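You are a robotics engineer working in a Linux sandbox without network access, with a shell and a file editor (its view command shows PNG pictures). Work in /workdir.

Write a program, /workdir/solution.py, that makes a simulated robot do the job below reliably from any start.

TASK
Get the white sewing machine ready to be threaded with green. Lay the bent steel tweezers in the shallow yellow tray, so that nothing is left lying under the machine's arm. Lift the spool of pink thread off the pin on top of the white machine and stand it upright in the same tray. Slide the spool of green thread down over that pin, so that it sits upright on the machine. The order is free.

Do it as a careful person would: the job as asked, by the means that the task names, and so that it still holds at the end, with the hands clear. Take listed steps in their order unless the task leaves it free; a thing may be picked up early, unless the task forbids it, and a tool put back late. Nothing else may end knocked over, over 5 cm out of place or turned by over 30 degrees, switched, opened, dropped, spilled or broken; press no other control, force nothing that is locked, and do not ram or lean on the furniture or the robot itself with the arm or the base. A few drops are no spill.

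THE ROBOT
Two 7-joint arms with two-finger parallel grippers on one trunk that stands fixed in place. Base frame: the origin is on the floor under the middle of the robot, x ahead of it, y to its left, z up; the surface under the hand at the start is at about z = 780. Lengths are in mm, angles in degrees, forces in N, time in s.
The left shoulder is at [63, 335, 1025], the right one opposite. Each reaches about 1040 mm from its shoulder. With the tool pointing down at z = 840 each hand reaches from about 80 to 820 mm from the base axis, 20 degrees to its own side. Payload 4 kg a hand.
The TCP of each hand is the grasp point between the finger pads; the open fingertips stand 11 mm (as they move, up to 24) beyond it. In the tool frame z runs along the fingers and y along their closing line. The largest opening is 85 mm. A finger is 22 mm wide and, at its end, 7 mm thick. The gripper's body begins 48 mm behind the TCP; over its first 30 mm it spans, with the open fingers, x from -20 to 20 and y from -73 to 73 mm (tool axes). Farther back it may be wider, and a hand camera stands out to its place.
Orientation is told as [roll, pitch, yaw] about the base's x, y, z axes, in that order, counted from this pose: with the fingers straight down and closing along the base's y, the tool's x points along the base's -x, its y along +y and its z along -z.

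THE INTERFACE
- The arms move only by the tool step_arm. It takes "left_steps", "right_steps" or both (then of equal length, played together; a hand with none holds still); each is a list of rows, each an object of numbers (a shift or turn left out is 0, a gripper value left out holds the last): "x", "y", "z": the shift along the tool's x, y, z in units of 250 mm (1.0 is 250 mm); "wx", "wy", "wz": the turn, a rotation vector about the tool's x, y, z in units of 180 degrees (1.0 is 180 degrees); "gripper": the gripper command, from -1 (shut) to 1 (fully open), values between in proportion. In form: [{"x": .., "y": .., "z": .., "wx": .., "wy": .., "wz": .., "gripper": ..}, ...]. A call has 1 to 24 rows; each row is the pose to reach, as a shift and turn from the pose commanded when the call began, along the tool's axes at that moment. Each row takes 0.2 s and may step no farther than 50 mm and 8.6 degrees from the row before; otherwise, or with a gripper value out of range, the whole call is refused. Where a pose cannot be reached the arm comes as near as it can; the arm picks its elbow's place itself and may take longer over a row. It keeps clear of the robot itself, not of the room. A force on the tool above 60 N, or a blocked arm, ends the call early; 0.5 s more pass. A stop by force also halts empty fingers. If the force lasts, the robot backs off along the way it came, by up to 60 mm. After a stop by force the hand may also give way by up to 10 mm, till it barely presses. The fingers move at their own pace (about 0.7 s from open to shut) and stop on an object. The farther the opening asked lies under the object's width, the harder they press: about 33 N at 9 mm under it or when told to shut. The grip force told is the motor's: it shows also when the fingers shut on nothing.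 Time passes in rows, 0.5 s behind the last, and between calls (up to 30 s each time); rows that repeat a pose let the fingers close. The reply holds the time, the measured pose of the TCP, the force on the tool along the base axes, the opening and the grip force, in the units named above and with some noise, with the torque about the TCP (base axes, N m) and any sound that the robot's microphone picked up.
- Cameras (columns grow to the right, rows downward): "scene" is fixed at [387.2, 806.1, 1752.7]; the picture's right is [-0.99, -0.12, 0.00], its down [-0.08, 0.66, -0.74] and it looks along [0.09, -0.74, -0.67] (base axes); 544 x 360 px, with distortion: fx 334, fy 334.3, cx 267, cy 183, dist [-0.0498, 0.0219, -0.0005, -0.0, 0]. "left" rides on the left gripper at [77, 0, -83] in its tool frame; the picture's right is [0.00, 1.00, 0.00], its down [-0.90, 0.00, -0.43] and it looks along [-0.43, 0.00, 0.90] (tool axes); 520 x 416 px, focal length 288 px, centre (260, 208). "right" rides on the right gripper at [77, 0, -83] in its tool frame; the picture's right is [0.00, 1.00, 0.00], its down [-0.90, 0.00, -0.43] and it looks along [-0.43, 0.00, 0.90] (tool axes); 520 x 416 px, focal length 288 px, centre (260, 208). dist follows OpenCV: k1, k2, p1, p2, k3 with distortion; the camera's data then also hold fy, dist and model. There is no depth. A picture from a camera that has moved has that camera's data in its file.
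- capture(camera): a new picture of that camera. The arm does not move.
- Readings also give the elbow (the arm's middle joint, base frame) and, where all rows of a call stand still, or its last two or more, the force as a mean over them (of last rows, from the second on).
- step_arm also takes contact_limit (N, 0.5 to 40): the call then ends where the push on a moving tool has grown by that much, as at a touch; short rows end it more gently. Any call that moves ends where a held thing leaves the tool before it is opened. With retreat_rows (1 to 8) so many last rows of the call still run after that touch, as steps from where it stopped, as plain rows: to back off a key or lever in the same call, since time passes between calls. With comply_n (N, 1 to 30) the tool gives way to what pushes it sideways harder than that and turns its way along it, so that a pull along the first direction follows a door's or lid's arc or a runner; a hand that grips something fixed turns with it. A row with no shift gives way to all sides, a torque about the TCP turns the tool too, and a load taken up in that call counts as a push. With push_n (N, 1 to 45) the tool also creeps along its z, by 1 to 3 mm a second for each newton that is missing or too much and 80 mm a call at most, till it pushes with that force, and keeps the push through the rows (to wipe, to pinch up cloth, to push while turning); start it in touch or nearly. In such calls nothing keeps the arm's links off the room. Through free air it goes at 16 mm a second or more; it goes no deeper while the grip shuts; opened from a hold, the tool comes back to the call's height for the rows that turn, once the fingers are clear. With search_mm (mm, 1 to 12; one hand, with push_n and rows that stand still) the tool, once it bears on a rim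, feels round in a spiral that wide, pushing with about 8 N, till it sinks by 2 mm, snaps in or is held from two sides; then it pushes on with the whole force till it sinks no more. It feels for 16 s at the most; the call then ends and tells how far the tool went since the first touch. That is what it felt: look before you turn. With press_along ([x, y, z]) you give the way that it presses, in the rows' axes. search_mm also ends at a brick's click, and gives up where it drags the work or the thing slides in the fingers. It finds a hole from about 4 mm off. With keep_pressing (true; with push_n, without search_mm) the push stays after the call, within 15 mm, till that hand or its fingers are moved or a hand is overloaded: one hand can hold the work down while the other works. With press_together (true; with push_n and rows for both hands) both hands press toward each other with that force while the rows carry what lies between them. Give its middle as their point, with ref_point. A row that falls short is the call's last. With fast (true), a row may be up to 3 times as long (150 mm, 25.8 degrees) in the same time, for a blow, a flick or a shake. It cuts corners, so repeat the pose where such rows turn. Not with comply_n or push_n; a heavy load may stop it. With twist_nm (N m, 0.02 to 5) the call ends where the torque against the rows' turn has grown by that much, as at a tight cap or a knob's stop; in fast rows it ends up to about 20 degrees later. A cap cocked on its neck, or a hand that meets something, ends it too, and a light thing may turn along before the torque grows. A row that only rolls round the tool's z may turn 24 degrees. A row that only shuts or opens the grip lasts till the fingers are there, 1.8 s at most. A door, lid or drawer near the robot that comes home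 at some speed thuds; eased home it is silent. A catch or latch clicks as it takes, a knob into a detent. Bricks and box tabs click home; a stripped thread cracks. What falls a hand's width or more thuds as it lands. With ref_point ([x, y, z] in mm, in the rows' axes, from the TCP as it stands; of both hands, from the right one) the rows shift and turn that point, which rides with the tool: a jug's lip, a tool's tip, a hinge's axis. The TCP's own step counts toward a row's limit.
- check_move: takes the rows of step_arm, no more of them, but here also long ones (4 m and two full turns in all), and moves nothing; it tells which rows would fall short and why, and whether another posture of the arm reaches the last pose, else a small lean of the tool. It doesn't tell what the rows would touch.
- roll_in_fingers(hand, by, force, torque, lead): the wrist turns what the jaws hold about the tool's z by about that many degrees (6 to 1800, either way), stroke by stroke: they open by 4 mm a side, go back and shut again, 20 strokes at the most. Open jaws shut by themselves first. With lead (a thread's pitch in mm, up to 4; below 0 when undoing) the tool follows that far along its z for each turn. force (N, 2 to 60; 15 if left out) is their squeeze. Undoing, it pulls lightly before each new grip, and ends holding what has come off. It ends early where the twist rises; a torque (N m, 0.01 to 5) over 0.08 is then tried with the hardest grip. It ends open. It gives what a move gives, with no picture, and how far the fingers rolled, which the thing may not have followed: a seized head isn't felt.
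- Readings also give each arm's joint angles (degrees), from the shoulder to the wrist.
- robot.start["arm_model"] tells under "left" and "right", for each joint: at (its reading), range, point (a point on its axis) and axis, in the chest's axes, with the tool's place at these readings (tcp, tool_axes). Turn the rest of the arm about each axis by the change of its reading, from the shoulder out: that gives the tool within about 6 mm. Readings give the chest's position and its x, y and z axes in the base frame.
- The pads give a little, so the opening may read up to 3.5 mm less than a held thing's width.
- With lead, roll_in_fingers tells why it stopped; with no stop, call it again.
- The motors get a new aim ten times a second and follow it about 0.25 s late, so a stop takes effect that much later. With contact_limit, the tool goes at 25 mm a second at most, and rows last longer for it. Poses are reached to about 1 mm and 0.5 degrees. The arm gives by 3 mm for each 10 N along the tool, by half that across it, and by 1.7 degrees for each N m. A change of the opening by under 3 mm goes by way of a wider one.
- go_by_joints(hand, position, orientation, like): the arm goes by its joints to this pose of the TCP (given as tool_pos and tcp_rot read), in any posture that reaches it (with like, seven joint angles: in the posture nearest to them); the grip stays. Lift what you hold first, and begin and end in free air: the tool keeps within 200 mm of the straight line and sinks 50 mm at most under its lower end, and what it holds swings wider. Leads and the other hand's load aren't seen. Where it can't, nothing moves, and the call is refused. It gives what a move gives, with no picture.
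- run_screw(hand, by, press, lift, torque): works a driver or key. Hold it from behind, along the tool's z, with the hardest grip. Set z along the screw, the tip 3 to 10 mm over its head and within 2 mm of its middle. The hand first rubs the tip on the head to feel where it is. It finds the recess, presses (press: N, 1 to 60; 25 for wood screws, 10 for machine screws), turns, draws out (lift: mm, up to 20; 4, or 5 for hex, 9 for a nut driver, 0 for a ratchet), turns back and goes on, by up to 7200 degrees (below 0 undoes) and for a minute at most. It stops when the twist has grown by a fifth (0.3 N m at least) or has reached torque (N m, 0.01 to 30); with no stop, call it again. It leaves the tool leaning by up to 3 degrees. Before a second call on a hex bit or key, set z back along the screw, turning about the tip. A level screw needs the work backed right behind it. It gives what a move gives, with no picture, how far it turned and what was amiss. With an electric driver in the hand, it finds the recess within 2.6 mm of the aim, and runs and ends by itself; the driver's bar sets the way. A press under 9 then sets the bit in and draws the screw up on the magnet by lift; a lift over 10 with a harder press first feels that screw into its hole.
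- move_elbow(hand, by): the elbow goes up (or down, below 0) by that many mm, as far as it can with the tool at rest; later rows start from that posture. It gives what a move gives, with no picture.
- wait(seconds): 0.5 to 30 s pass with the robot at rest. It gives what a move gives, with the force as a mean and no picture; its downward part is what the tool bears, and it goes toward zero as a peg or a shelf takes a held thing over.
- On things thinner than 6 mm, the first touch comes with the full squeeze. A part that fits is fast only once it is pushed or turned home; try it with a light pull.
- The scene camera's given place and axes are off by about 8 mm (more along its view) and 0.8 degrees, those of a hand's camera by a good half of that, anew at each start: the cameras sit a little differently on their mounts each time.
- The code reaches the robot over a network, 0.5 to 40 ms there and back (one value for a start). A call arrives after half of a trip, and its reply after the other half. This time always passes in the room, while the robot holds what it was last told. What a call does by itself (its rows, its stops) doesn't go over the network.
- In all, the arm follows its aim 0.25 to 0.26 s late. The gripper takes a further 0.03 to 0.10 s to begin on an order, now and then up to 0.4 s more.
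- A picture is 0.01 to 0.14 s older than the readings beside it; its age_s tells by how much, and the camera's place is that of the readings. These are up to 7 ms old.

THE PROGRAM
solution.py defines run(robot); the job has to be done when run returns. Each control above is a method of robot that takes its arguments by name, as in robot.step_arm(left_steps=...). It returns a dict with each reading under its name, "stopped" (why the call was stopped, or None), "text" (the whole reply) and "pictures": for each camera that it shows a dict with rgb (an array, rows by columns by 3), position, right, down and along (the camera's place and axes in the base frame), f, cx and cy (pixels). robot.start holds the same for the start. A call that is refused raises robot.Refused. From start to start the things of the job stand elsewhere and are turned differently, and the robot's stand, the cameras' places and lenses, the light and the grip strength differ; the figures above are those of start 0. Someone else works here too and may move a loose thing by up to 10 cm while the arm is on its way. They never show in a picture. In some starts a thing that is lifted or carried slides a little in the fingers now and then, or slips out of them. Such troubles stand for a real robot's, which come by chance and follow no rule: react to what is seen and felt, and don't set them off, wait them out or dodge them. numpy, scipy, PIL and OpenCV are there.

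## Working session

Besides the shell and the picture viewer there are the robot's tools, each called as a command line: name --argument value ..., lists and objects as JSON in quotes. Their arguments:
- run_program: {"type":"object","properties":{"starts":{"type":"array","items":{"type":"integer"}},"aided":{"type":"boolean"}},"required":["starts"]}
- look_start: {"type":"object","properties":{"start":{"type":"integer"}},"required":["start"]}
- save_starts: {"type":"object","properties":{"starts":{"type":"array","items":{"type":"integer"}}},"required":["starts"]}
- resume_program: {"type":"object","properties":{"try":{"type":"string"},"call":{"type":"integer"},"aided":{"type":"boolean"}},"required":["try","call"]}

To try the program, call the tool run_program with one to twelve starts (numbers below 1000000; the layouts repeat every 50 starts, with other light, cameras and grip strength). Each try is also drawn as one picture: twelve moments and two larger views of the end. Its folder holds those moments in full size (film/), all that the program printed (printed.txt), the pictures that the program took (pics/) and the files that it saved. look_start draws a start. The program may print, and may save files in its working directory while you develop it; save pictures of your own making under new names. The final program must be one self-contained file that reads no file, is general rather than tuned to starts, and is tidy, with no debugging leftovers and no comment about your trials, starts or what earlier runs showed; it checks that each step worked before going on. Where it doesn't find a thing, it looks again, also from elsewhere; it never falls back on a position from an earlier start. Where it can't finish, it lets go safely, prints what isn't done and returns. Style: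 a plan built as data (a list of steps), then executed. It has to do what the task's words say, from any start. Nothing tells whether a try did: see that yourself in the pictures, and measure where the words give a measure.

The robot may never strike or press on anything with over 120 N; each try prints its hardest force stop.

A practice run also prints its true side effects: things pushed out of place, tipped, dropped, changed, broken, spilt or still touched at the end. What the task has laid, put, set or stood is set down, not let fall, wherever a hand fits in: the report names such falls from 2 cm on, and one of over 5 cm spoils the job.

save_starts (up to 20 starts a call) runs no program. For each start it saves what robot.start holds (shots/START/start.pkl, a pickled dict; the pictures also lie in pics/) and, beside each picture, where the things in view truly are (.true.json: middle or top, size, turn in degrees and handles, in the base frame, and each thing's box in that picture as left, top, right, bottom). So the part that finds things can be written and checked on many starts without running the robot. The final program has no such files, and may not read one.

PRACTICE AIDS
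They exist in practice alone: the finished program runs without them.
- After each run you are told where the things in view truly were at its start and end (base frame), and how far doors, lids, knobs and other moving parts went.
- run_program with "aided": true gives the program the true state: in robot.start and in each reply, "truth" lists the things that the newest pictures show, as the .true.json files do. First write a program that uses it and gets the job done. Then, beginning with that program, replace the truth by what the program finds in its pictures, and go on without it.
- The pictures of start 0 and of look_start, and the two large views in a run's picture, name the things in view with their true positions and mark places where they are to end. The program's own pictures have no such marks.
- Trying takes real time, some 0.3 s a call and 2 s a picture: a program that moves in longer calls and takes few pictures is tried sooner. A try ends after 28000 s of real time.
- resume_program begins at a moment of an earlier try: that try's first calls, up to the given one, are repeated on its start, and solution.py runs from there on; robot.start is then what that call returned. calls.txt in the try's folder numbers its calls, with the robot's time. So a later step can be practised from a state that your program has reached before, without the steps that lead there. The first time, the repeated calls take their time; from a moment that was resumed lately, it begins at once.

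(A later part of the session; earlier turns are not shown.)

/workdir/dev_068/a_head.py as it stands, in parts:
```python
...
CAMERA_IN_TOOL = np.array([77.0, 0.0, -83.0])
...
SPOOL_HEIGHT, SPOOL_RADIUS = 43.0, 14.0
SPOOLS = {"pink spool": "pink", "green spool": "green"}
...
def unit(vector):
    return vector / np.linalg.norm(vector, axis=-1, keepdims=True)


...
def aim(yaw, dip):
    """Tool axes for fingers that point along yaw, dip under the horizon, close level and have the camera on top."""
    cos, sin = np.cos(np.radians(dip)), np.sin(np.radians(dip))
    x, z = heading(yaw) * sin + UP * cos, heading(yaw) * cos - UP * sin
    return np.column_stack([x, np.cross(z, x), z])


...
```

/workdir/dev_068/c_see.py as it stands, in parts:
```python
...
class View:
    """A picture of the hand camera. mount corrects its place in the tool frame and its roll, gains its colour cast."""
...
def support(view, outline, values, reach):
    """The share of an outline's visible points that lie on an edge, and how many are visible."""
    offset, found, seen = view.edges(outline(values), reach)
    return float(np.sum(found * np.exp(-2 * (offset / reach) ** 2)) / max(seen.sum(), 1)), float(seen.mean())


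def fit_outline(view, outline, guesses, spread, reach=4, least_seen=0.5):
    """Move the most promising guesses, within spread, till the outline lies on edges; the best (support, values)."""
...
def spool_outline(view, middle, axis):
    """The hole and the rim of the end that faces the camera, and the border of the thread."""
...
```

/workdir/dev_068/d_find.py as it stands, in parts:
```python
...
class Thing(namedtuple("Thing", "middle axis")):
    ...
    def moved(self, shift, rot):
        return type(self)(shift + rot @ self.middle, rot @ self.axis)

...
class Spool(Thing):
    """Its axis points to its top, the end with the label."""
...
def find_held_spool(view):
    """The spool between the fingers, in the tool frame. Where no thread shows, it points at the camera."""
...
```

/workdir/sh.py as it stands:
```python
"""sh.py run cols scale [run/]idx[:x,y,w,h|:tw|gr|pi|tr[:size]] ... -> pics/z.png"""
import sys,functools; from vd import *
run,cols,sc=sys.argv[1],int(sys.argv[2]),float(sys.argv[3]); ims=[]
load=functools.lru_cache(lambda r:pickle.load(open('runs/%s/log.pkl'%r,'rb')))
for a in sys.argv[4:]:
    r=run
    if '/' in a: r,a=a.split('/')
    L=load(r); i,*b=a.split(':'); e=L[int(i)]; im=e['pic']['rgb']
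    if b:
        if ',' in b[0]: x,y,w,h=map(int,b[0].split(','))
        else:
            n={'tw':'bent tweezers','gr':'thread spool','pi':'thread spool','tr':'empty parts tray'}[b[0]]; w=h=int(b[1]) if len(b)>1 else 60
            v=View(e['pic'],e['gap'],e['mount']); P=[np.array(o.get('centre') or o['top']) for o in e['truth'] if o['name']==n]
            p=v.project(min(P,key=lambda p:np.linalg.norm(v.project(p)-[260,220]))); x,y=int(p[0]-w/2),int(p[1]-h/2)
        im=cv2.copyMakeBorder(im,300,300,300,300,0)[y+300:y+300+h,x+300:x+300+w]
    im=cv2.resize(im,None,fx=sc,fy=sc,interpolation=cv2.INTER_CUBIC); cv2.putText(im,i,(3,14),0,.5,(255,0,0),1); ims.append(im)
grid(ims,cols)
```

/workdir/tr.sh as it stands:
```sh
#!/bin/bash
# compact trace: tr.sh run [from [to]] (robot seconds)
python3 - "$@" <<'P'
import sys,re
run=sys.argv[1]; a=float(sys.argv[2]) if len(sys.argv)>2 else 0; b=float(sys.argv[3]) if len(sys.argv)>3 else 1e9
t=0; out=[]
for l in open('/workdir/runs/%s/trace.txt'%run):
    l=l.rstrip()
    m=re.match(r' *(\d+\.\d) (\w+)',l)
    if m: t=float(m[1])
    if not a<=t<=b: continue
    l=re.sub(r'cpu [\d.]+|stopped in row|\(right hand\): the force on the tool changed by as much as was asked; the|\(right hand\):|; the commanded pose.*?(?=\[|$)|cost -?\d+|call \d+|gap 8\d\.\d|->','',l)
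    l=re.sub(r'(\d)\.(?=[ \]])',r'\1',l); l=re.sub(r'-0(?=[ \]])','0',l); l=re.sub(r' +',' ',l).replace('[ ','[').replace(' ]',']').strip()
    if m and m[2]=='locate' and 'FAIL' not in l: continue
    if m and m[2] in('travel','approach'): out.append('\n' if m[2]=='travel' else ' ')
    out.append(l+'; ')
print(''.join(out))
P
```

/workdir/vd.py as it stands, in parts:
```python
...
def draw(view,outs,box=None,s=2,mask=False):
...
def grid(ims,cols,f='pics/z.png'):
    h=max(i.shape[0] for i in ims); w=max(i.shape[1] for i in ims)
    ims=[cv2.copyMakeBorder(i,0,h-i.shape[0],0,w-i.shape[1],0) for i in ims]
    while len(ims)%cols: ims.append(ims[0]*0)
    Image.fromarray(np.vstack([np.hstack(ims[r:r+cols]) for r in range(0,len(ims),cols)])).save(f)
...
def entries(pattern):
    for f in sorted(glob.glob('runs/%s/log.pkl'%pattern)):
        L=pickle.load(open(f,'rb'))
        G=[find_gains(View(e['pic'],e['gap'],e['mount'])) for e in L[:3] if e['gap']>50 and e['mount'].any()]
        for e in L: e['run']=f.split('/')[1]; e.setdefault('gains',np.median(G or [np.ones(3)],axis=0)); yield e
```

run_program --starts '[82,84,85,87,90,91,134,135,72,78,63,59]' --aided true

```text
start 82: the program ran to its end; ended at 263 s after 124 calls; force stops 0; side effects: none; picture: runs/068_start82/film.png
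truly, at the start (base frame, mm): bent tweezers middle [768.0, -126.0, 865.0], turned 62.0 degrees; empty parts tray top [470.0, 130.0, 782.0], turned -90.0 degrees; thread spool middle [802.0, -255.0, 1093.0], turned 96.0 degrees; thread spool middle [367.0, -61.0, 801.0], turned -162.0 degrees; front machine spool pin top [802.0, -255.0, 1071.0], turned -90.0 degrees
truly, at the end (base frame, mm): bent tweezers middle [472.0, 133.0, 787.0], turned 56.0 degrees; empty parts tray top [470.0, 130.0, 782.0], turned -90.0 degrees; thread spool middle [451.0, 162.0, 804.0], turned 136.0 degrees; thread spool middle [802.0, -255.0, 1093.0], turned 108.0 degrees; front machine spool pin top [802.0, -255.0, 1071.0], turned -90.0 degrees; front machine tension dial middle [758.0, -112.0, 1073.0], turned to 80.0 degrees (shut 0.0, open 200.0); front machine stitch dial middle [696.0, -258.0, 1010.0], turned to 0.0 degrees (shut 0.0, open 180.0); front machine bobbin winder middle [756.0, -228.0, 1076.0], slid to 0.0 (shut 0.0, open 10.0)
truly, parts that move: front machine tension dial turns from 0 (shut) to 200 (open) degrees: 80 at the start, 80 to 80 on the way, 80 at the end; front machine stitch dial turns from 0 (shut) to 180 (open) degrees: 0 at the start, 0 to 0 on the way, 0 at the end; front machine bobbin winder slides from 0 (shut) to 10 (open) mm: 0 at the start, 0 to 0 on the way, 0 at the end; front machine stitch length dial turns from 0 (shut) to 120 (open) degrees: 40 at the start, 40 to 40 on the way, 40 at the end; front machine reverse lever slides from 0 (shut) to 13 (open) mm: -0 at the start, -0 to -0 on the way, -0 at the end; front machine handwheel turns from 0 (shut) to 360 (open) degrees: -0 at the start, -0 to -0 on the way, 0 at the end;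 tweezers leg turns from 0 (shut) to 3 (open) degrees: -0 at the start, -0 to 3.1 on the way, -0 at the end; front machine presser foot slides from 0 (shut) to 9 (open) mm: -0 at the start, -0 to -0 on the way, -0 at the end
The job is done.

start 84: the program ran to its end; ended at 412 s after 198 calls; force stops 0; side effects: spool pink tipped; picture: runs/068_start84/film.png
truly, at the start (base frame, mm): bent tweezers middle [718.0, 24.0, 865.0], turned 62.0 degrees; empty parts tray top [420.0, 280.0, 782.0], turned -90.0 degrees; thread spool middle [752.0, -105.0, 1093.0], turned 96.0 degrees; thread spool middle [257.0, 130.0, 801.0], turned -165.0 degrees; front machine spool pin top [752.0, -105.0, 1071.0], turned -90.0 degrees; front machine stitch dial middle [646.0, -108.0, 1010.0], turned to 0.0 degrees (shut 0.0, open 180.0); front machine bobbin winder middle [706.0, -78.0, 1076.0], slid to 0.0 (shut 0.0, open 10.0); front machine tension dial middle [708.0, 38.0, 1073.0], turned to 80.0 degrees (shut 0.0, open 200.0); front machine stitch length dial middle [646.0, -108.0, 944.0], turned to 40.0 degrees (shut 0.0, open 120.0)
truly, at the end (base frame, mm): bent tweezers middle [423.0, 281.0, 787.0], turned 57.0 degrees; empty parts tray top [418.0, 277.0, 782.0], turned -90.0 degrees; thread spool middle [618.0, -104.0, 794.0], turned -1.0 degrees; thread spool middle [753.0, -105.0, 1093.0], turned 104.0 degrees; front machine spool pin top [752.0, -105.0, 1071.0], turned -90.0 degrees; front machine stitch dial middle [646.0, -108.0, 1010.0], turned to 0.0 degrees (shut 0.0, open 180.0); front machine bobbin winder middle [706.0, -78.0, 1076.0], slid to 0.0 (shut 0.0, open 10.0); front machine tension dial middle [708.0, 38.0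, 1073.0], turned to 80.0 degrees (shut 0.0, open 200.0); front machine stitch length dial middle [646.0, -108.0, 944.0], turned to 40.0 degrees (shut 0.0, open 120.0); front machine handwheel middle [716.0, -178.0, 1000.0], turned to 0.0 degrees (shut 0.0, open 360.0)
truly, parts that move: front machine stitch dial turns from 0 (shut) to 180 (open) degrees: 0 at the start, 0 to 0 on the way, 0 at the end; front machine bobbin winder slides from 0 (shut) to 10 (open) mm: 0 at the start, 0 to 0 on the way, 0 at the end; front machine tension dial turns from 0 (shut) to 200 (open) degrees: 80 at the start, 80 to 80 on the way, 80 at the end; front machine stitch length dial turns from 0 (shut) to 120 (open) degrees: 40 at the start, 40 to 40 on the way, 40 at the end; front machine handwheel turns from 0 (shut) to 360 (open) degrees: -0 at the start, -0 to -0 on the way, 0 at the end; front machine reverse lever slides from 0 (shut) to 13 (open) mm: -0 at the start, -0 to -0 on the way, -0 at the end; tweezers leg turns from 0 (shut) to 3 (open) degrees: -0 at the start, -0 to 3.1 on the way, -0 at the end; front machine presser foot slides from 0 (shut) to 9 (open) mm: -0 at the start, -0 to -0 on the way, -0 at the end
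Trying to stand the pink spool in the tray: the fingers lost the pink spool.
Trying to stand the pink spool in the tray: the fingers lost the pink spool.
Trying to stand the pink spool in the tray: there is no clear way to the pink spool.
Trying to stand the pink spool in the tray: there is no clear way to the pink spool.
Trying to stand the pink spool in the tray: there is no clear way to the pink spool.
Trying to stand the pink spool in the tray: there is no clear way to the pink spool.
Trying to stand the pink spool in the tray: there is no clear way to the pink spool.
Trying to stand the pink spool in the tray: there is no clear way to the pink spool.
Trying to stand the pink spool in the tray: there is no clear way to the pink spool.
Trying to stand the pink spool in the tray: there is no clear way to the pink spool.
Trying to stand the pink spool in the tray: there is no clear way to the pink spool.
Trying to stand the pink spool in the tray: there is no clear way to the pink spool.
Trying to stand the pink spool in the tray: there is no clear way to the pink spool.
Trying to stand the pink spool in the tray: there is no clear way to the pink spool.
Trying to stand the pink spool in the tray: there is no clear way to the pink spool.
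Not done: stand the pink spool in the tray.

start 85: the program ran to its end; ended at 244 s after 119 calls; force stops 0; side effects: none; picture: runs/068_start85/film.png
truly, at the start (base frame, mm): bent tweezers middle [818.0, -76.0, 865.0], turned 62.0 degrees; empty parts tray top [520.0, 180.0, 782.0], turned -90.0 degrees; thread spool middle [852.0, -205.0, 1093.0], turned 96.0 degrees; thread spool middle [405.0, -141.0, 801.0], turned 102.0 degrees; front machine spool pin top [852.0, -205.0, 1071.0], turned -90.0 degrees
truly, at the end (base frame, mm): bent tweezers middle [524.0, 182.0, 787.0], turned 57.0 degrees; empty parts tray top [520.0, 180.0, 782.0], turned -90.0 degrees; thread spool middle [508.0, 214.0, 804.0], turned 171.0 degrees; thread spool middle [853.0, -205.0, 1093.0], turned 23.0 degrees; front machine spool pin top [852.0, -205.0, 1071.0], turned -90.0 degrees
truly, parts that move: front machine stitch dial turns from 0 (shut) to 180 (open) degrees: 0 at the start, 0 to 0 on the way, 0 at the end; front machine bobbin winder slides from 0 (shut) to 10 (open) mm: 0 at the start, 0 to 0 on the way, 0 at the end; front machine stitch length dial turns from 0 (shut) to 120 (open) degrees: 40 at the start, 40 to 40 on the way, 40 at the end; front machine tension dial turns from 0 (shut) to 200 (open) degrees: 80 at the start, 80 to 80 on the way, 80 at the end; front machine handwheel turns from 0 (shut) to 360 (open) degrees: -0 at the start, -0 to -0 on the way, 0 at the end; front machine reverse lever slides from 0 (shut) to 13 (open) mm: -0 at the start, -0 to -0 on the way, -0 at the end; tweezers leg turns from 0 (shut) to 3 (open) degrees: -0 at the start, -0 to 3.1 on the way, -0 at the end; rear machine stitch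 dial turns from 0 (shut) to 180 (open) degrees: 0 at the start, 0 to 0 on the way, 0 at the end
The job is done.

start 87: the program ran to its end; ended at 255 s after 127 calls; force stops 0; side effects: none; picture: runs/068_start87/film.png
truly, at the start (base frame, mm): bent tweezers middle [768.0, -26.0, 865.0], turned 62.0 degrees; empty parts tray top [470.0, 230.0, 782.0], turned -90.0 degrees; thread spool middle [802.0, -155.0, 1093.0], turned 96.0 degrees; thread spool middle [379.0, -121.0, 801.0], turned 71.0 degrees; front machine spool pin top [802.0, -155.0, 1071.0], turned -90.0 degrees; front machine stitch dial middle [696.0, -158.0, 1010.0], turned to 0.0 degrees (shut 0.0, open 180.0); front machine bobbin winder middle [756.0, -128.0, 1076.0], slid to 0.0 (shut 0.0, open 10.0)
truly, at the end (base frame, mm): bent tweezers middle [471.0, 231.0, 787.0], turned 57.0 degrees; empty parts tray top [471.0, 231.0, 782.0], turned -90.0 degrees; thread spool middle [486.0, 199.0, 804.0], turned 112.0 degrees; thread spool middle [802.0, -155.0, 1093.0], turned -29.0 degrees; front machine spool pin top [802.0, -155.0, 1071.0], turned -90.0 degrees; front machine stitch dial middle [696.0, -158.0, 1010.0], turned to 0.0 degrees (shut 0.0, open 180.0); front machine bobbin winder middle [756.0, -128.0, 1076.0], slid to 0.0 (shut 0.0, open 10.0)
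truly, parts that move: front machine stitch dial turns from 0 (shut) to 180 (open) degrees: 0 at the start, 0 to 0 on the way, 0 at the end; front machine bobbin winder slides from 0 (shut) to 10 (open) mm: 0 at the start, 0 to 0 on the way, 0 at the end; front machine stitch length dial turns from 0 (shut) to 120 (open) degrees: 40 at the start, 40 to 40 on the way, 40 at the end; front machine tension dial turns from 0 (shut) to 200 (open) degrees: 80 at the start, 80 to 80 on the way, 80 at the end; front machine handwheel turns from 0 (shut) to 360 (open) degrees: -0 at the start, -0 to -0 on the way, 0 at the end; front machine reverse lever slides from 0 (shut) to 13 (open) mm: -0 at the start, -0 to -0 on the way, -0 at the end; tweezers leg turns from 0 (shut) to 3 (open) degrees: -0 at the start, -0 to 3.1 on the way, -0 at the end; front machine bobbin cover slides from 0 (shut) to 32 (open) mm: 0 at the start, 0 to 0 on the way, 0 at the end
The job is done.

start 90: the program ran to its end; ended at 270 s after 130 calls; force stops 0; side effects: none; picture: runs/068_start90/film.png
truly, at the start (base frame, mm): bent tweezers middle [718.0, -175.0, 865.0], turned 62.0 degrees; empty parts tray top [420.0, 80.0, 782.0], turned -90.0 degrees; thread spool middle [752.0, -305.0, 1093.0], turned 96.0 degrees; thread spool middle [309.0, 40.0, 801.0], turned 113.0 degrees; front machine spool pin top [752.0, -305.0, 1071.0], turned -90.0 degrees; front machine tension dial middle [708.0, -162.0, 1073.0], turned to 80.0 degrees (shut 0.0, open 200.0); front machine stitch dial middle [646.0, -308.0, 1010.0], turned to 0.0 degrees (shut 0.0, open 180.0); front machine bobbin winder middle [706.0, -278.0, 1076.0], slid to 0.0 (shut 0.0, open 10.0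)
truly, at the end (base frame, mm): empty parts tray top [420.0, 80.0, 782.0], turned -90.0 degrees; thread spool middle [411.0, 47.0, 804.0], turned -164.0 degrees; thread spool middle [752.0, -304.0, 1093.0], turned -7.0 degrees; front machine spool pin top [752.0, -305.0, 1071.0], turned -90.0 degrees; front machine tension dial middle [708.0, -162.0, 1073.0], turned to 80.0 degrees (shut 0.0, open 200.0); front machine bobbin winder middle [706.0, -278.0, 1076.0], slid to 0.0 (shut 0.0, open 10.0); front machine stitch dial middle [646.0, -308.0, 1010.0], turned to 0.0 degrees (shut 0.0, open 180.0)
truly, parts that move: front machine tension dial turns from 0 (shut) to 200 (open) degrees: 80 at the start, 80 to 80 on the way, 80 at the end; front machine stitch dial turns from 0 (shut) to 180 (open) degrees: 0 at the start, 0 to 0 on the way, 0 at the end; front machine bobbin winder slides from 0 (shut) to 10 (open) mm: 0 at the start, 0 to 0 on the way, 0 at the end; front machine stitch length dial turns from 0 (shut) to 120 (open) degrees: 40 at the start, 40 to 40 on the way, 40 at the end; front machine reverse lever slides from 0 (shut) to 13 (open) mm: -0 at the start, -0 to -0 on the way, -0 at the end; front machine handwheel turns from 0 (shut) to 360 (open) degrees: -0 at the start, -0 to -0 on the way, -0 at the end; tweezers leg turns from 0 (shut) to 3 (open) degrees: -0 at the start, -0 to 3.1 on the way, -0 at the end; front machine presser foot slides from 0 (shut) to 9 (open) mm: -0 at the start, -0 to -0 on the way, -0 at the end
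The job is done.

start 91: the program ran to its end; ended at 316 s after 146 calls; force stops 0; side effects: none; picture: runs/068_start91/film.png
truly, at the start (base frame, mm): bent tweezers middle [668.0, -26.0, 865.0], turned 62.0 degrees; empty parts tray top [370.0, 230.0, 782.0], turned -90.0 degrees; thread spool middle [702.0, -155.0, 1093.0], turned 96.0 degrees; thread spool middle [307.0, -42.0, 801.0], turned 12.0 degrees; front machine spool pin top [702.0, -155.0, 1071.0], turned -90.0 degrees; front machine stitch dial middle [596.0, -158.0, 1010.0], turned to 0.0 degrees (shut 0.0, open 180.0); front machine bobbin winder middle [656.0, -128.0, 1076.0], slid to 0.0 (shut 0.0, open 10.0); front machine tension dial middle [658.0, -12.0, 1073.0], turned to 80.0 degrees (shut 0.0, open 200.0); front machine stitch length dial middle [596.0, -158.0, 944.0], turned to 40.0 degrees (shut 0.0, open 120.0); front machine handwheel middle [666.0, -228.0, 1000.0], turned to -0.0 degrees (shut 0.0, open 360.0)
truly, at the end (base frame, mm): bent tweezers middle [384.0, 232.0, 787.0], turned 65.0 degrees; empty parts tray top [375.0, 228.0, 782.0], turned -91.0 degrees; thread spool middle [703.0, -155.0, 1093.0], turned -60.0 degrees; front machine spool pin top [702.0, -155.0, 1071.0], turned -90.0 degrees; front machine bobbin winder middle [656.0, -128.0, 1076.0], slid to 0.0 (shut 0.0, open 10.0); front machine stitch dial middle [596.0, -158.0, 1010.0], turned to 0.0 degrees (shut 0.0, open 180.0); front machine tension dial middle [658.0, -12.0, 1073.0], turned to 80.0 degrees (shut 0.0, open 200.0); front machine stitch length dial middle [596.0, -158.0, 944.0], turned to 40.0 degrees (shut 0.0, open 120.0); front machine handwheel middle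 [666.0, -228.0, 1000.0], turned to -0.0 degrees (shut 0.0, open 360.0)
truly, parts that move: front machine stitch dial turns from 0 (shut) to 180 (open) degrees: 0 at the start, 0 to 0 on the way, 0 at the end; front machine bobbin winder slides from 0 (shut) to 10 (open) mm: 0 at the start, 0 to 0 on the way, 0 at the end; front machine tension dial turns from 0 (shut) to 200 (open) degrees: 80 at the start, 80 to 80 on the way, 80 at the end; front machine stitch length dial turns from 0 (shut) to 120 (open) degrees: 40 at the start, 40 to 40 on the way, 40 at the end; front machine handwheel turns from 0 (shut) to 360 (open) degrees: -0 at the start, -0 to -0 on the way, -0 at the end; front machine reverse lever slides from 0 (shut) to 13 (open) mm: -0 at the start, -0 to -0 on the way, -0 at the end; tweezers leg turns from 0 (shut) to 3 (open) degrees: -0 at the start, -0 to 3.1 on the way, -0 at the end; front machine bobbin cover slides from 0 (shut) to 32 (open) mm: 0 at the start, 0 to 0 on the way, 0 at the end
Trying to stand the pink spool in the tray: the fingers lost the pink spool.
The job is done.

start 134: the program ran to its end; ended at 425 s after 197 calls; force stops 0; side effects: none; picture: runs/068_start134/film.png
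truly, at the start (base frame, mm): bent tweezers middle [718.0, 24.0, 865.0], turned 62.0 degrees; empty parts tray top [420.0, 280.0, 782.0], turned -90.0 degrees; thread spool middle [752.0, -105.0, 1093.0], turned 96.0 degrees; thread spool middle [257.0, 130.0, 801.0], turned -165.0 degrees; front machine spool pin top [752.0, -105.0, 1071.0], turned -90.0 degrees; front machine stitch dial middle [646.0, -108.0, 1010.0], turned to 0.0 degrees (shut 0.0, open 180.0); front machine bobbin winder middle [706.0, -78.0, 1076.0], slid to 0.0 (shut 0.0, open 10.0); front machine tension dial middle [708.0, 38.0, 1073.0], turned to 80.0 degrees (shut 0.0, open 200.0); front machine stitch length dial middle [646.0, -108.0, 944.0], turned to 40.0 degrees (shut 0.0, open 120.0)
truly, at the end (base frame, mm): bent tweezers middle [424.0, 281.0, 787.0], turned 57.0 degrees; empty parts tray top [419.0, 280.0, 782.0], turned -90.0 degrees; thread spool middle [435.0, 247.0, 804.0], turned 121.0 degrees; thread spool middle [752.0, -106.0, 1093.0], turned -173.0 degrees; front machine spool pin top [752.0, -105.0, 1071.0], turned -90.0 degrees; front machine stitch dial middle [646.0, -108.0, 1010.0], turned to 0.0 degrees (shut 0.0, open 180.0); front machine bobbin winder middle [706.0, -78.0, 1076.0], slid to 0.0 (shut 0.0, open 10.0); front machine tension dial middle [708.0, 38.0, 1073.0], turned to 80.0 degrees (shut 0.0, open 200.0); front machine stitch length dial middle [646.0, -108.0, 944.0], turned to 40.0 degrees (shut 0.0, open 120.0); front machine handwheel middle [716.0, -178.0, 1000.0], turned to -0.0 degrees (shut 0.0, open 360.0)
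truly, parts that move: front machine stitch dial turns from 0 (shut) to 180 (open) degrees: 0 at the start, 0 to 0 on the way, 0 at the end; front machine bobbin winder slides from 0 (shut) to 10 (open) mm: 0 at the start, 0 to 0 on the way, 0 at the end; front machine tension dial turns from 0 (shut) to 200 (open) degrees: 80 at the start, 80 to 80 on the way, 80 at the end; front machine stitch length dial turns from 0 (shut) to 120 (open) degrees: 40 at the start, 40 to 40 on the way, 40 at the end; front machine handwheel turns from 0 (shut) to 360 (open) degrees: -0 at the start, -0 to -0 on the way, -0 at the end; front machine reverse lever slides from 0 (shut) to 13 (open) mm: -0 at the start, -0 to -0 on the way, -0 at the end; tweezers leg turns from 0 (shut) to 3 (open) degrees: -0 at the start, -0 to 3.1 on the way, -0 at the end; front machine presser foot slides from 0 (shut) to 9 (open) mm: -0 at the start, -0 to -0 on the way, -0 at the end
Trying to slide the green spool over the pin: the fingers lost the green spool.
Trying to slide the green spool over the pin: the green spool has to be laid down and taken anew.
Trying to slide the green spool over the pin: the green spool has to be laid down and taken anew.
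The job is done.

start 135: the program ran to its end; ended at 243 s after 122 calls; force stops 0; side effects: none; picture: runs/068_start135/film.png
truly, at the start (base frame, mm): bent tweezers middle [818.0, -76.0, 865.0], turned 62.0 degrees; empty parts tray top [520.0, 180.0, 782.0], turned -90.0 degrees; thread spool middle [852.0, -205.0, 1093.0], turned 96.0 degrees; thread spool middle [405.0, -141.0, 801.0], turned 102.0 degrees; front machine spool pin top [852.0, -205.0, 1071.0], turned -90.0 degrees
truly, at the end (base frame, mm): bent tweezers middle [522.0, 185.0, 787.0], turned 57.0 degrees; empty parts tray top [519.0, 181.0, 782.0], turned -90.0 degrees; thread spool middle [506.0, 215.0, 804.0], turned -173.0 degrees; thread spool middle [853.0, -205.0, 1093.0], turned 22.0 degrees; front machine spool pin top [852.0, -205.0, 1071.0], turned -90.0 degrees
truly, parts that move: front machine stitch dial turns from 0 (shut) to 180 (open) degrees: 0 at the start, 0 to 0 on the way, 0 at the end; front machine bobbin winder slides from 0 (shut) to 10 (open) mm: 0 at the start, 0 to 0 on the way, 0 at the end; front machine stitch length dial turns from 0 (shut) to 120 (open) degrees: 40 at the start, 40 to 40 on the way, 40 at the end; front machine tension dial turns from 0 (shut) to 200 (open) degrees: 80 at the start, 80 to 80 on the way, 80 at the end; front machine handwheel turns from 0 (shut) to 360 (open) degrees: -0 at the start, -0 to -0 on the way, 0 at the end; front machine reverse lever slides from 0 (shut) to 13 (open) mm: -0 at the start, -0 to -0 on the way, -0 at the end; tweezers leg turns from 0 (shut) to 3 (open) degrees: -0 at the start, -0 to 3.1 on the way, -0 at the end; rear machine stitch dial turns from 0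 (shut) to 180 (open) degrees: 0 at the start, 0 to 0 on the way, 0 at the end
The job is done.

start 72: the program ran to its end; ended at 264 s after 123 calls; force stops 0; side effects: none; picture: runs/068_start72/film.png
truly, at the start (base frame, mm): bent tweezers middle [668.0, -126.0, 865.0], turned 62.0 degrees; empty parts tray top [370.0, 130.0, 782.0], turned -90.0 degrees; thread spool middle [702.0, -255.0, 1093.0], turned 96.0 degrees; thread spool middle [236.0, 136.0, 801.0], turned 78.0 degrees; front machine spool pin top [702.0, -255.0, 1071.0], turned -90.0 degrees; front machine tension dial middle [658.0, -112.0, 1073.0], turned to 80.0 degrees (shut 0.0, open 200.0); front machine bobbin winder middle [656.0, -228.0, 1076.0], slid to 0.0 (shut 0.0, open 10.0); front machine stitch dial middle [596.0, -258.0, 1010.0], turned to 0.0 degrees (shut 0.0, open 180.0); front machine take-up lever middle [641.0, -69.0, 1047.0], slid to 0.0 (shut 0.0, open 46.0); front machine stitch length dial middle [596.0, -258.0, 944.0], turned to 40.0 degrees (shut 0.0, open 120.0)
truly, at the end (base frame, mm): bent tweezers middle [370.0, 134.0, 787.0], turned 123.0 degrees; empty parts tray top [370.0, 130.0, 782.0], turned -90.0 degrees; thread spool middle [383.0, 165.0, 804.0], turned -179.0 degrees; thread spool middle [703.0, -255.0, 1093.0], turned 8.0 degrees; front machine spool pin top [702.0, -255.0, 1071.0], turned -90.0 degrees; front machine tension dial middle [658.0, -112.0, 1073.0], turned to 80.0 degrees (shut 0.0, open 200.0); front machine bobbin winder middle [656.0, -228.0, 1076.0], slid to 0.0 (shut 0.0, open 10.0); front machine stitch dial middle [596.0, -258.0, 1010.0], turned to 0.0 degrees (shut 0.0, open 180.0); front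 machine stitch length dial middle [596.0, -258.0, 944.0], turned to 40.0 degrees (shut 0.0, open 120.0); front machine handwheel middle [666.0, -328.0, 1000.0], turned to -0.0 degrees (shut 0.0, open 360.0)
truly, parts that move: front machine tension dial turns from 0 (shut) to 200 (open) degrees: 80 at the start, 80 to 80 on the way, 80 at the end; front machine bobbin winder slides from 0 (shut) to 10 (open) mm: 0 at the start, 0 to 0 on the way, 0 at the end; front machine stitch dial turns from 0 (shut) to 180 (open) degrees: 0 at the start, 0 to 0 on the way, 0 at the end; front machine take-up lever slides from 0 (shut) to 46 (open) mm: 0 at the start, 0 to 0 on the way, 0 at the end; front machine stitch length dial turns from 0 (shut) to 120 (open) degrees: 40 at the start, 40 to 40 on the way, 40 at the end; front machine handwheel turns from 0 (shut) to 360 (open) degrees: -0 at the start, -0 to -0 on the way, -0 at the end; front machine reverse lever slides from 0 (shut) to 13 (open) mm: -0 at the start, -0 to -0 on the way, -0 at the end; tweezers leg turns from 0 (shut) to 3 (open) degrees: -0 at the start, -0 to 3.1 on the way, -0 at the end
The job is done.

start 78: the program ran to its end; ended at 252 s after 126 calls; force stops 0; side effects: none; picture: runs/068_start78/film.png
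truly, at the start (base frame, mm): bent tweezers middle [818.0, -76.0, 865.0], turned 62.0 degrees; empty parts tray top [520.0, 180.0, 782.0], turned -90.0 degrees; thread spool middle [852.0, -205.0, 1093.0], turned 96.0 degrees; thread spool middle [433.0, -218.0, 801.0], turned 150.0 degrees; front machine spool pin top [852.0, -205.0, 1071.0], turned -90.0 degrees
truly, at the end (base frame, mm): bent tweezers middle [523.0, 182.0, 787.0], turned 57.0 degrees; empty parts tray top [520.0, 180.0, 782.0], turned -90.0 degrees; thread spool middle [536.0, 147.0, 804.0], turned 121.0 degrees; thread spool middle [853.0, -205.0, 1093.0], turned 84.0 degrees; front machine spool pin top [852.0, -205.0, 1071.0], turned -90.0 degrees
truly, parts that move: front machine stitch dial turns from 0 (shut) to 180 (open) degrees: 0 at the start, 0 to 0 on the way, 0 at the end; front machine bobbin winder slides from 0 (shut) to 10 (open) mm: 0 at the start, 0 to 0 on the way, 0 at the end; front machine stitch length dial turns from 0 (shut) to 120 (open) degrees: 40 at the start, 40 to 40 on the way, 40 at the end; front machine tension dial turns from 0 (shut) to 200 (open) degrees: 80 at the start, 80 to 80 on the way, 80 at the end; front machine handwheel turns from 0 (shut) to 360 (open) degrees: -0 at the start, -0 to -0 on the way, -0 at the end; front machine take-up lever slides from 0 (shut) to 46 (open) mm: 0 at the start, 0 to 0 on the way, 0 at the end; front machine reverse lever slides from 0 (shut) to 13 (open) mm: -0 at the start, -0 to -0 on the way, -0 at the end; tweezers leg turns from 0 (shut) to 3 (open) degrees: -0 at the start, -0 to 3.1 on the way, -0 at the end
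The job is done.

start 63: the program ran to its end; ended at 358 s after 177 calls; force stops 0; side effects: none; picture: runs/068_start63/film.png
truly, at the start (base frame, mm): bent tweezers middle [968.0, -26.0, 865.0], turned 62.0 degrees; empty parts tray top [670.0, 230.0, 782.0], turned -90.0 degrees; thread spool middle [1002.0, -155.0, 1093.0], turned 96.0 degrees; thread spool middle [655.0, -27.0, 801.0], turned -92.0 degrees; front machine spool pin top [1002.0, -155.0, 1071.0], turned -90.0 degrees
truly, at the end (base frame, mm): bent tweezers middle [673.0, 230.0, 787.0], turned 57.0 degrees; empty parts tray top [668.0, 227.0, 782.0], turned -90.0 degrees; thread spool middle [683.0, 191.0, 804.0], turned 93.0 degrees; thread spool middle [1003.0, -156.0, 1093.0], turned 85.0 degrees; front machine spool pin top [1002.0, -155.0, 1071.0], turned -90.0 degrees
truly, parts that move: front machine stitch dial turns from 0 (shut) to 180 (open) degrees: 0 at the start, 0 to 0 on the way, 0 at the end; front machine bobbin winder slides from 0 (shut) to 10 (open) mm: 0 at the start, 0 to 0 on the way, 0 at the end; front machine tension dial turns from 0 (shut) to 200 (open) degrees: 80 at the start, 80 to 80 on the way, 80 at the end; front machine stitch length dial turns from 0 (shut) to 120 (open) degrees: 40 at the start, 40 to 40 on the way, 40 at the end; front machine handwheel turns from 0 (shut) to 360 (open) degrees: -0 at the start, -0 to -0 on the way, 0 at the end; front machine reverse lever slides from 0 (shut) to 13 (open) mm: -0 at the start, -0 to -0 on the way, -0 at the end; tweezers leg turns from 0 (shut) to 3 (open) degrees: -0 at the start, -0 to 3.1 on the way, -0 at the end; front machine threader grip turns from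 0 (shut) to 10 (open) degrees: -0 at the start, -0 to -0 on the way, -0 at the end
Trying to slide the green spool over the pin: the fingers missed the green spool.
Trying to slide the green spool over the pin: the fingers lost the green spool.
The job is done.

start 59: the program ran to its end; ended at 257 s after 122 calls; force stops 0; side effects: none; picture: runs/068_start59/film.png
truly, at the start (base frame, mm): bent tweezers middle [668.0, -25.0, 865.0], turned 62.0 degrees; empty parts tray top [370.0, 230.0, 782.0], turned -90.0 degrees; thread spool middle [702.0, -155.0, 1093.0], turned 96.0 degrees; thread spool middle [203.0, 87.0, 801.0], turned -93.0 degrees; front machine spool pin top [702.0, -155.0, 1071.0], turned -90.0 degrees; front machine stitch dial middle [596.0, -158.0, 1010.0], turned to 0.0 degrees (shut 0.0, open 180.0); front machine handwheel middle [666.0, -227.0, 1000.0], turned to -0.0 degrees (shut 0.0, open 360.0); front machine stitch length dial middle [596.0, -158.0, 944.0], turned to 40.0 degrees (shut 0.0, open 120.0); sewing pedal middle [521.0, -380.0, 810.0], turned to -0.0 degrees (shut 0.0, open 10.0); front machine reverse lever middle [595.0, -158.0, 890.0], slid to -0.0 (shut 0.0, open 13.0); foot control middle [530.0, -380.0, 791.0], turned -90.0 degrees; front machine power switch middle [646.0, -223.0, 834.0], turned to -0.0 degrees (shut 0.0, open 24.0); front machine tension dial middle [658.0, -12.0, 1073.0], turned to 80.0 degrees (shut 0.0, open 200.0); sewing machine middle [657.0, -52.0, 949.0], turned -90.0 degrees
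truly, at the end (base frame, mm): bent tweezers middle [372.0, 229.0, 787.0], turned 56.0 degrees; empty parts tray top [367.0, 225.0, 782.0], turned -89.0 degrees; thread spool middle [354.0, 261.0, 804.0], turned -178.0 degrees; thread spool middle [703.0, -154.0, 1093.0], turned 165.0 degrees; front machine spool pin top [702.0, -155.0, 1071.0], turned -90.0 degrees; front machine bobbin winder middle [656.0, -128.0, 1076.0], slid to 0.0 (shut 0.0, open 10.0); front machine stitch dial middle [596.0, -158.0, 1010.0], turned to 0.0 degrees (shut 0.0, open 180.0); front machine tension dial middle [658.0, -12.0, 1073.0], turned to 80.0 degrees (shut 0.0, open 200.0); front machine stitch length dial middle [596.0, -158.0, 944.0], turned to 40.0 degrees (shut 0.0, open 120.0); front machine handwheel middle [666.0, -227.0, 1000.0], turned to -0.0 degrees (shut 0.0, open 360.0)
truly, parts that move: front machine stitch dial turns from 0 (shut) to 180 (open) degrees: 0 at the start, 0 to 0 on the way, 0 at the end; front machine handwheel turns from 0 (shut) to 360 (open) degrees: -0 at the start, -0 to -0 on the way, -0 at the end; front machine stitch length dial turns from 0 (shut) to 120 (open) degrees: 40 at the start, 40 to 40 on the way, 40 at the end; sewing pedal turns from 0 (shut) to 10 (open) degrees: -0 at the start, -0 to -0 on the way, -0 at the end; front machine reverse lever slides from 0 (shut) to 13 (open) mm: -0 at the start, -0 to -0 on the way, -0 at the end; front machine power switch turns from 0 (shut) to 24 (open) degrees: -0 at the start, -0 to -0 on the way, -0 at the end; front machine tension dial turns from 0 (shut) to 200 (open) degrees: 80 at the start, 80 to 80 on the way, 80 at the end; front machine bobbin winder slides from 0 (shut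) to 10 (open) mm: 0 at the start, 0 to 0 on the way, 0 at the end
The job is done.
```

```bash
cd /workdir; ./tr.sh 068_start84 140 250 | cut -c1-420; ./tr.sh 068_start134 215 330 | cut -c1-420; python3 - <<'E'
import pickle
L=pickle.load(open('/workdir/runs/068_start84/log.pkl','rb')); print(len(L))
E
python3 sh.py 068_start84 2 1.4 15 16
```

```text
151.4 travel None;  151.4 approach tray FAIL the fingers lost the pink spool; 
154.2 travel [470 92 879] yaw 75 dip 33; pic 12; saw pi err[0 -1 0] 90/90 y-139 | tr err[0 -2 0] 0; 
162.7 travel [443 137 921] yaw -139 dip 119; pic 13; saw pi err[2 1 0] 90/90 y-140 | tr err[0 1 0] 0;  166.2 approach pink spool [483 171 869] yaw -140 dip 119; shut pink spool gap 26.8 [-3.4 -1.1 20.7] [87 0 -50]; 
188.1 travel [377 202 904] yaw 75 dip 30; pic 14 gap 27.4 hold [-1.3 0 20.8] pi err[0 0 -1] 4/4; saw tr err[-2 -2 0] 0; 
200.0 travel [436 193 894] yaw 105 dip 25; pic 15 gap 27.4 hold [-1.9 0.1 40.1] pi err[-4 17 -7] 31/2; saw tr err[0 -2 0] 0; STOP joints stopped the held thing left the tool; 
209.6 travel None;  209.6 approach tray FAIL the fingers lost the pink spool; 
213.3 travel [414 141 881] yaw 75 dip 33; pic 16; saw tr err[-1 -2 0] 0; 
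222.9 travel [373 -246 1009] yaw 90 dip 33; pic 17; saw gr err[-1 -2 0] 0/0 | pi err[-1 -2 0] 90/90 y88 | tr err[-1 -2 0] 0; 
228.2 travel [551 -222 889] yaw 60 dip 33; pic 18; saw pi err[0 -1 0] 90/90 y88 | tr err[-1 -2 0] 0; 
229.3 travel None;  229.3 approach pink spool FAIL there is no clear way to the pink spool; 
232.2 travel [552 -221 889] yaw 60 dip 33; pic 19; saw pi err[0 -1 0] 90/90 y88 | tr err[-1 -2 0] 0; 
233.2 travel None;  233.2 approach pink spool FAIL there is no clear way to the pink spool; 
236.1 travel [552 -221 889] yaw 60 dip 33; pic 20; saw pi err[0 -1 0] 90/90 y88 | tr err[-1 -2 0] 0; 
237.2 travel None;  237.2 approach pink spool FAIL there is no clear way to the pink spool; 
240.3 travel [552 -221 889] yaw 60 dip 33; pic 21; saw pi err[0 -1 0] 90/90 y88 | tr err[-1 -2 0] 0; 
245.8 travel [323 13 896] yaw 120 dip 33; pic 22; saw gr err[0 -1 0] 0/0 | tr err[-1 -2 0] 0; 
249.6 travel [295 64 877] yaw 120 dip 29; pic 23; saw gr err[0 -1 0] 0/0 | tr err[-1 -2 0] 0; 

228.3 travel None;  228.3 approach FAIL the fingers lost the green spool; 
237.2 travel [380 -138 879] yaw 90 dip 33; pic 18; saw gr err[1 2 0] 180/180 | pi err[5 5 -2] 0/0 | tr err[1 1 0] 0; 
243.2 travel [415 8 877] yaw 90 dip 29; pic 19; saw gr err[1 0 0] 180/180 | pi err[2 5 -3] 0/0 | tr err[1 1 0] 0;  246.3 approach green spool [413 76 872] yaw 90 dip 29; shut green spool gap 27.6 [-5.9 -0.4 9.2] [-87 0 50]; 
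267.2 travel [352 -41 919] yaw 90 dip 119; pic 20 gap 27.6 hold [-5.9 -0.4 9.2] gr err[-1 0 0] 89/90 y-88; saw;  269.1 approach [352 -41 809] yaw 90 dip 119; stop 15 [351.6 -40.9 806] [-0.3 -0.3 0.5] gap 27.6; 276.2 lower [352 -41 809] -3.2; 277.1 release 39.0; 
290.3 travel [353 -184 896] yaw 90 dip 33; pic 21; saw gr err[1 1 0] 90/90 y-89 | pi err[2 5 -3] 0/0 | tr err[1 1 0] 0; 
302.8 travel [358 -114 921] yaw -89 dip 119; pic 22; saw gr err[0 1 0] 90/90 y-88 | pi err[-3 37 -10] 90/0 y35 | tr err[1 1 0] 0;  306.0 approach green spool [356 -63 869] yaw -88 dip 119; shut green spool gap 26.8 [-4 -0.3 21.8] [87 0 -50]; 
329.8 travel [692 -56 1163] yaw -39 dip 29; pic 23 gap 27.0 hold [-6.5 -0.1 22.7] gr err[0 0 0] 1/2; saw; 
44
```

View /workdir/pics/z.png

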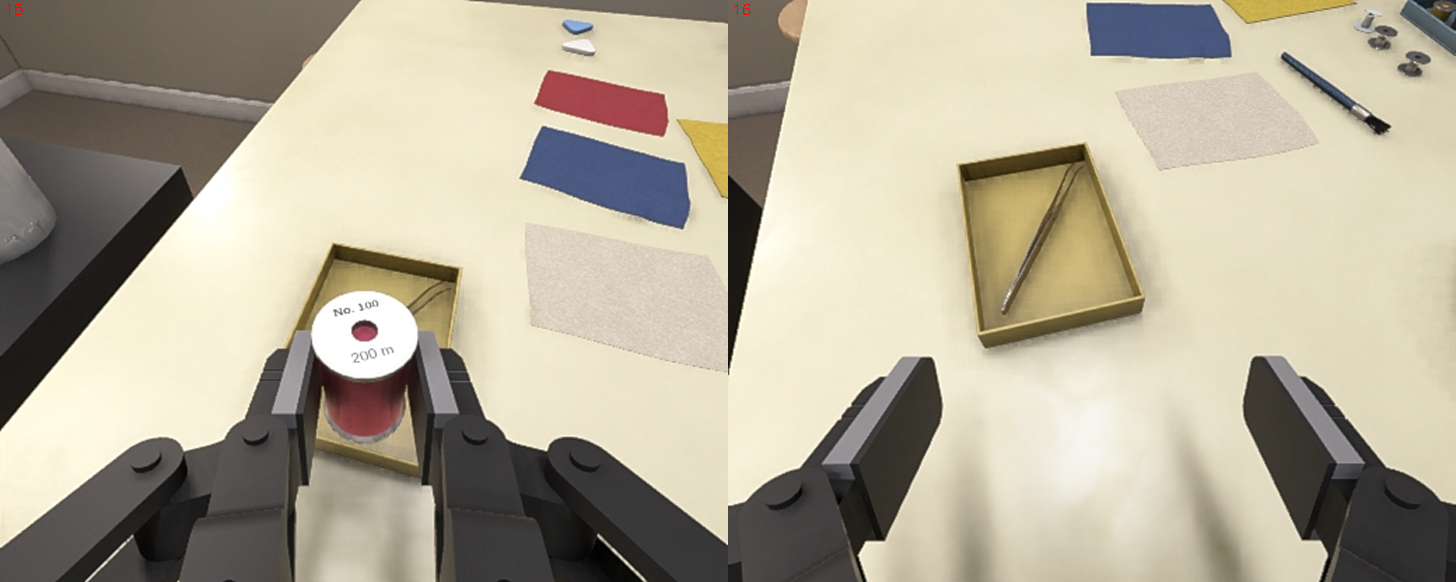

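```bash
cd /workdir; cat > tv29.py <<'E'
"""held spool fit on all logs"""
from vd import *
import sys,os
if not os.path.exists('held2.pkl') or len(sys.argv)>2:
    C=[]
    for e in entries('*'):
        if e.get('held') in SPOOLS and 'mount' in e and e['mount'].any() and 20<e['gap']<33:
            T=[o for o in e['truth'] if o['name']=='thread spool' and 'centre' in o and np.linalg.norm(e['pose'][0]-o['centre'])<45]
            dip=np.degrees(np.arctan2(-e['pose'][1][2,2],e['pose'][1][2,0]))
            if T and T[0]['tilt']<35 and 0<dip<60:
                pic=dict(e['pic']); rgb=np.zeros_like(pic['rgb']); pic['rgb']=pic['rgb'][150:,160:360]
                C.append(dict(run=e['run'],tag=e['tag'],pic=pic,gap=e['gap'],mount=e['mount'],gains=e['gains'],o=T[0],held=e['held']))
    pickle.dump(C,open('held2.pkl','wb')); print(len(C)); sys.exit()
def view(e):
    pic=dict(e['pic']); rgb=np.zeros((416,520,3),np.uint8); rgb[150:,160:360]=pic['rgb']; pic['rgb']=rgb
    return View(pic,e['gap'],e['mount'],e['gains'])
C=pickle.load(open('held2.pkl','rb'))
if __name__=='__main__':
  E=[]
  for e in C[int(sys.argv[1])::2]:
    v=view(e); h=find_held_spool(v,*([SPOOLS[e['held']]] if find_held_spool.__code__.co_argcount>1 else []))
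    if h is None: print(e['run'],e['tag'],'none'); continue
    w=h.moved(v.tool_pos,v.tool_rot); d=np.linalg.norm(w.middle-e['o']['centre']); t=np.degrees(np.arccos(w.axis[2])); E.append((d,abs(t-e['o']['tilt'])))
    if d>4.5 or E[-1][1]>5: print(e['run'],e['tag'],e['held'][:2],'err %.1f tilt %.0f/%d'%(d,t,e['o']['tilt']),np.round(h.middle))
  print(len(E),np.percentile(E,[50,90,99,100],axis=0).T)
E
python3 tv29.py 0 new; (python3 tv29.py 0 > p1.txt & python3 tv29.py 1 > g1.txt; wait); cat p1.txt g1.txt
```

```text
Traceback (most recent call last):
  File "/workdir/tv29.py", line 6, in <module>
    for e in entries('*'):
             ~~~~~~~^^^^^
  File "/workdir/vd.py", line 37, in entries
    G=[find_gains(View(e['pic'],e['gap'],e['mount'])) for e in L[:3] if e['gap']>50 and e['mount'].any()]
                                                                                        ~^^^^^^^^^
KeyError: 'mount'
Traceback (most recent call last):
  File "/workdir/tv29.py", line 6, in <module>
    for e in entries('*'):
             ~~~~~~~^^^^^
  File "/workdir/vd.py", line 37, in entries
    G=[find_gains(View(e['pic'],e['gap'],e['mount'])) for e in L[:3] if e['gap']>50 and e['mount'].any()]
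                                                                                        ~^^^^^^^^^
KeyError: 'mount'
Traceback (most recent call last):
  File "/workdir/tv29.py", line 6, in <module>
    for e in entries('*'):
             ~~~~~~~^^^^^
  File "/workdir/vd.py", line 37, in entries
    G=[find_gains(View(e['pic'],e['gap'],e['mount'])) for e in L[:3] if e['gap']>50 and e['mount'].any()]
                                                                                        ~^^^^^^^^^
KeyError: 'mount'
```

```bash
cd /workdir; sed -i "s/        G=\[find_gains/        if not L or 'mount' not in L[0]: continue\n        G=[find_gains/" vd.py; python3 tv29.py 0 new; (python3 tv29.py 0 > p1.txt & python3 tv29.py 1 > g1.txt; wait); cat p1.txt g1.txt
```

```text
494
027_start22 14 pi err 5.3 tilt 0/2 [-9. -0. 10.]
027_start22 17 pi err 5.2 tilt 11/8 [-10.  -0.  10.]
047_start201 13 pi err 4.7 tilt 0/12 [-6.  0. 14.]
047_start222 13 pi err 4.8 tilt 11/3 [-6.  0. 11.]
054_start359 9 pi err 3.8 tilt 1/9 [-6.  0. 14.]
068_start82 12 pi err 6.0 tilt 18/9 [-9.  0. 13.]
068_start84 15 pi err 18.8 tilt 31/2 [-2.  0. 40.]
247 [[ 1.04  1.74  5.28 18.76]
 [  nan   nan   nan   nan]]
027_start22 13 pi err 4.6 tilt 8/7 [-9. -0. 10.]
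027_start22 18 pi err 5.2 tilt 0/3 [-10.  -0.   9.]
047_start201 12 pi err 4.6 tilt 20/7 [-4.  0. 13.]
047_start222 17 pi err 4.7 tilt 0/4 [-9.  0.  8.]
054_start359 8 pi err 3.9 tilt 19/10 [-6.  0. 13.]
068_start82 13 pi err 5.7 tilt 0/9 [-9.  0. 14.]
247 [[1.03 1.69 4.65 5.65]
 [ nan  nan  nan  nan]]/workdir/tv29.py:23: RuntimeWarning: invalid value encountered in arccos
  w=h.moved(v.tool_pos,v.tool_rot); d=np.linalg.norm(w.middle-e['o']['centre']); t=np.degrees(np.arccos(w.axis[2])); E.append((d,abs(t-e['o']['tilt'])))
/workdir/tv29.py:23: RuntimeWarning: invalid value encountered in arccos
  w=h.moved(v.tool_pos,v.tool_rot); d=np.linalg.norm(w.middle-e['o']['centre']); t=np.degrees(np.arccos(w.axis[2])); E.append((d,abs(t-e['o']['tilt'])))
```

```bash
cd /workdir; cat > tv30.py <<'E'
from tv29 import *
def parts(view):
    def spool(values):
        end, axis = values[:3], unit(values[3:] if len(values) > 3 else CAMERA_IN_TOOL - values)
        return Spool(end - axis * SPOOL_HEIGHT / 2, axis)
    def outline(values): return spool_outline(view, *spool(values).moved(view.tool_pos, view.tool_rot))
    def thread(values):
        whole = outline(values); return whole._replace(shown=whole.shown & whole.tinted)
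    ends = [(x, 0, z) for x in range(-14, 21, 2) for z in range(-14, 23, 4)]
    s0, end = fit_outline(view, outline, ends, [6, 1, 6], reach=5)
    guesses = [np.r_[end, aim(0, dip)[2]] for dip in range(-10, 80, 4)]
    s1, slanted = fit_outline(view, outline, guesses, [6, 1, 6, 0.2, 0.01, 0.2], reach=6, least_seen=1)
    return s0,end,s1,slanted,support(view, thread, slanted, 2),outline(end),outline(slanted)
ims=[]
for e in C:
    if (e['run'],e['tag']) in [('068_start84','15'),('068_start84','14'),('068_start82','12'),('068_start82','13')]:
        v=view(e); r=parts(v); print(e['run'],e['tag'],*r[:5]); ims+=[draw(v,[o],(200,190,120,140),3) for o in r[5:]]
grid(ims,4)
E
python3 tv30.py
```

```text
068_start82 12 0.7145033988296174 [ 5.2   0.33 -2.55] 0.4689731766829367 [ 6.15  0.2  -4.31  0.49 -0.   -0.87] (0.029841193495231264, 0.1875)
068_start82 13 0.7153070116836358 [ 4.94  0.35 -2.32] 0.45628411405933156 [ 5.47  0.2  -3.43  0.53  0.   -0.84] (0.4229666524663137, 0.0625)
068_start84 14 0.5665837662871654 [14.61 -0.04 16.84] 0.7392179226362321 [18.07 -0.03 11.43  0.9  -0.   -0.43] (0.4928171137890005, 0.4375)
068_start84 15 0.5147351853699336 [ 9.67  0.05 22.03] 0.5528930288489565 [14.5  -0.01 14.67  0.91 -0.   -0.41] (0.13196035409636328, 0.4375)
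```

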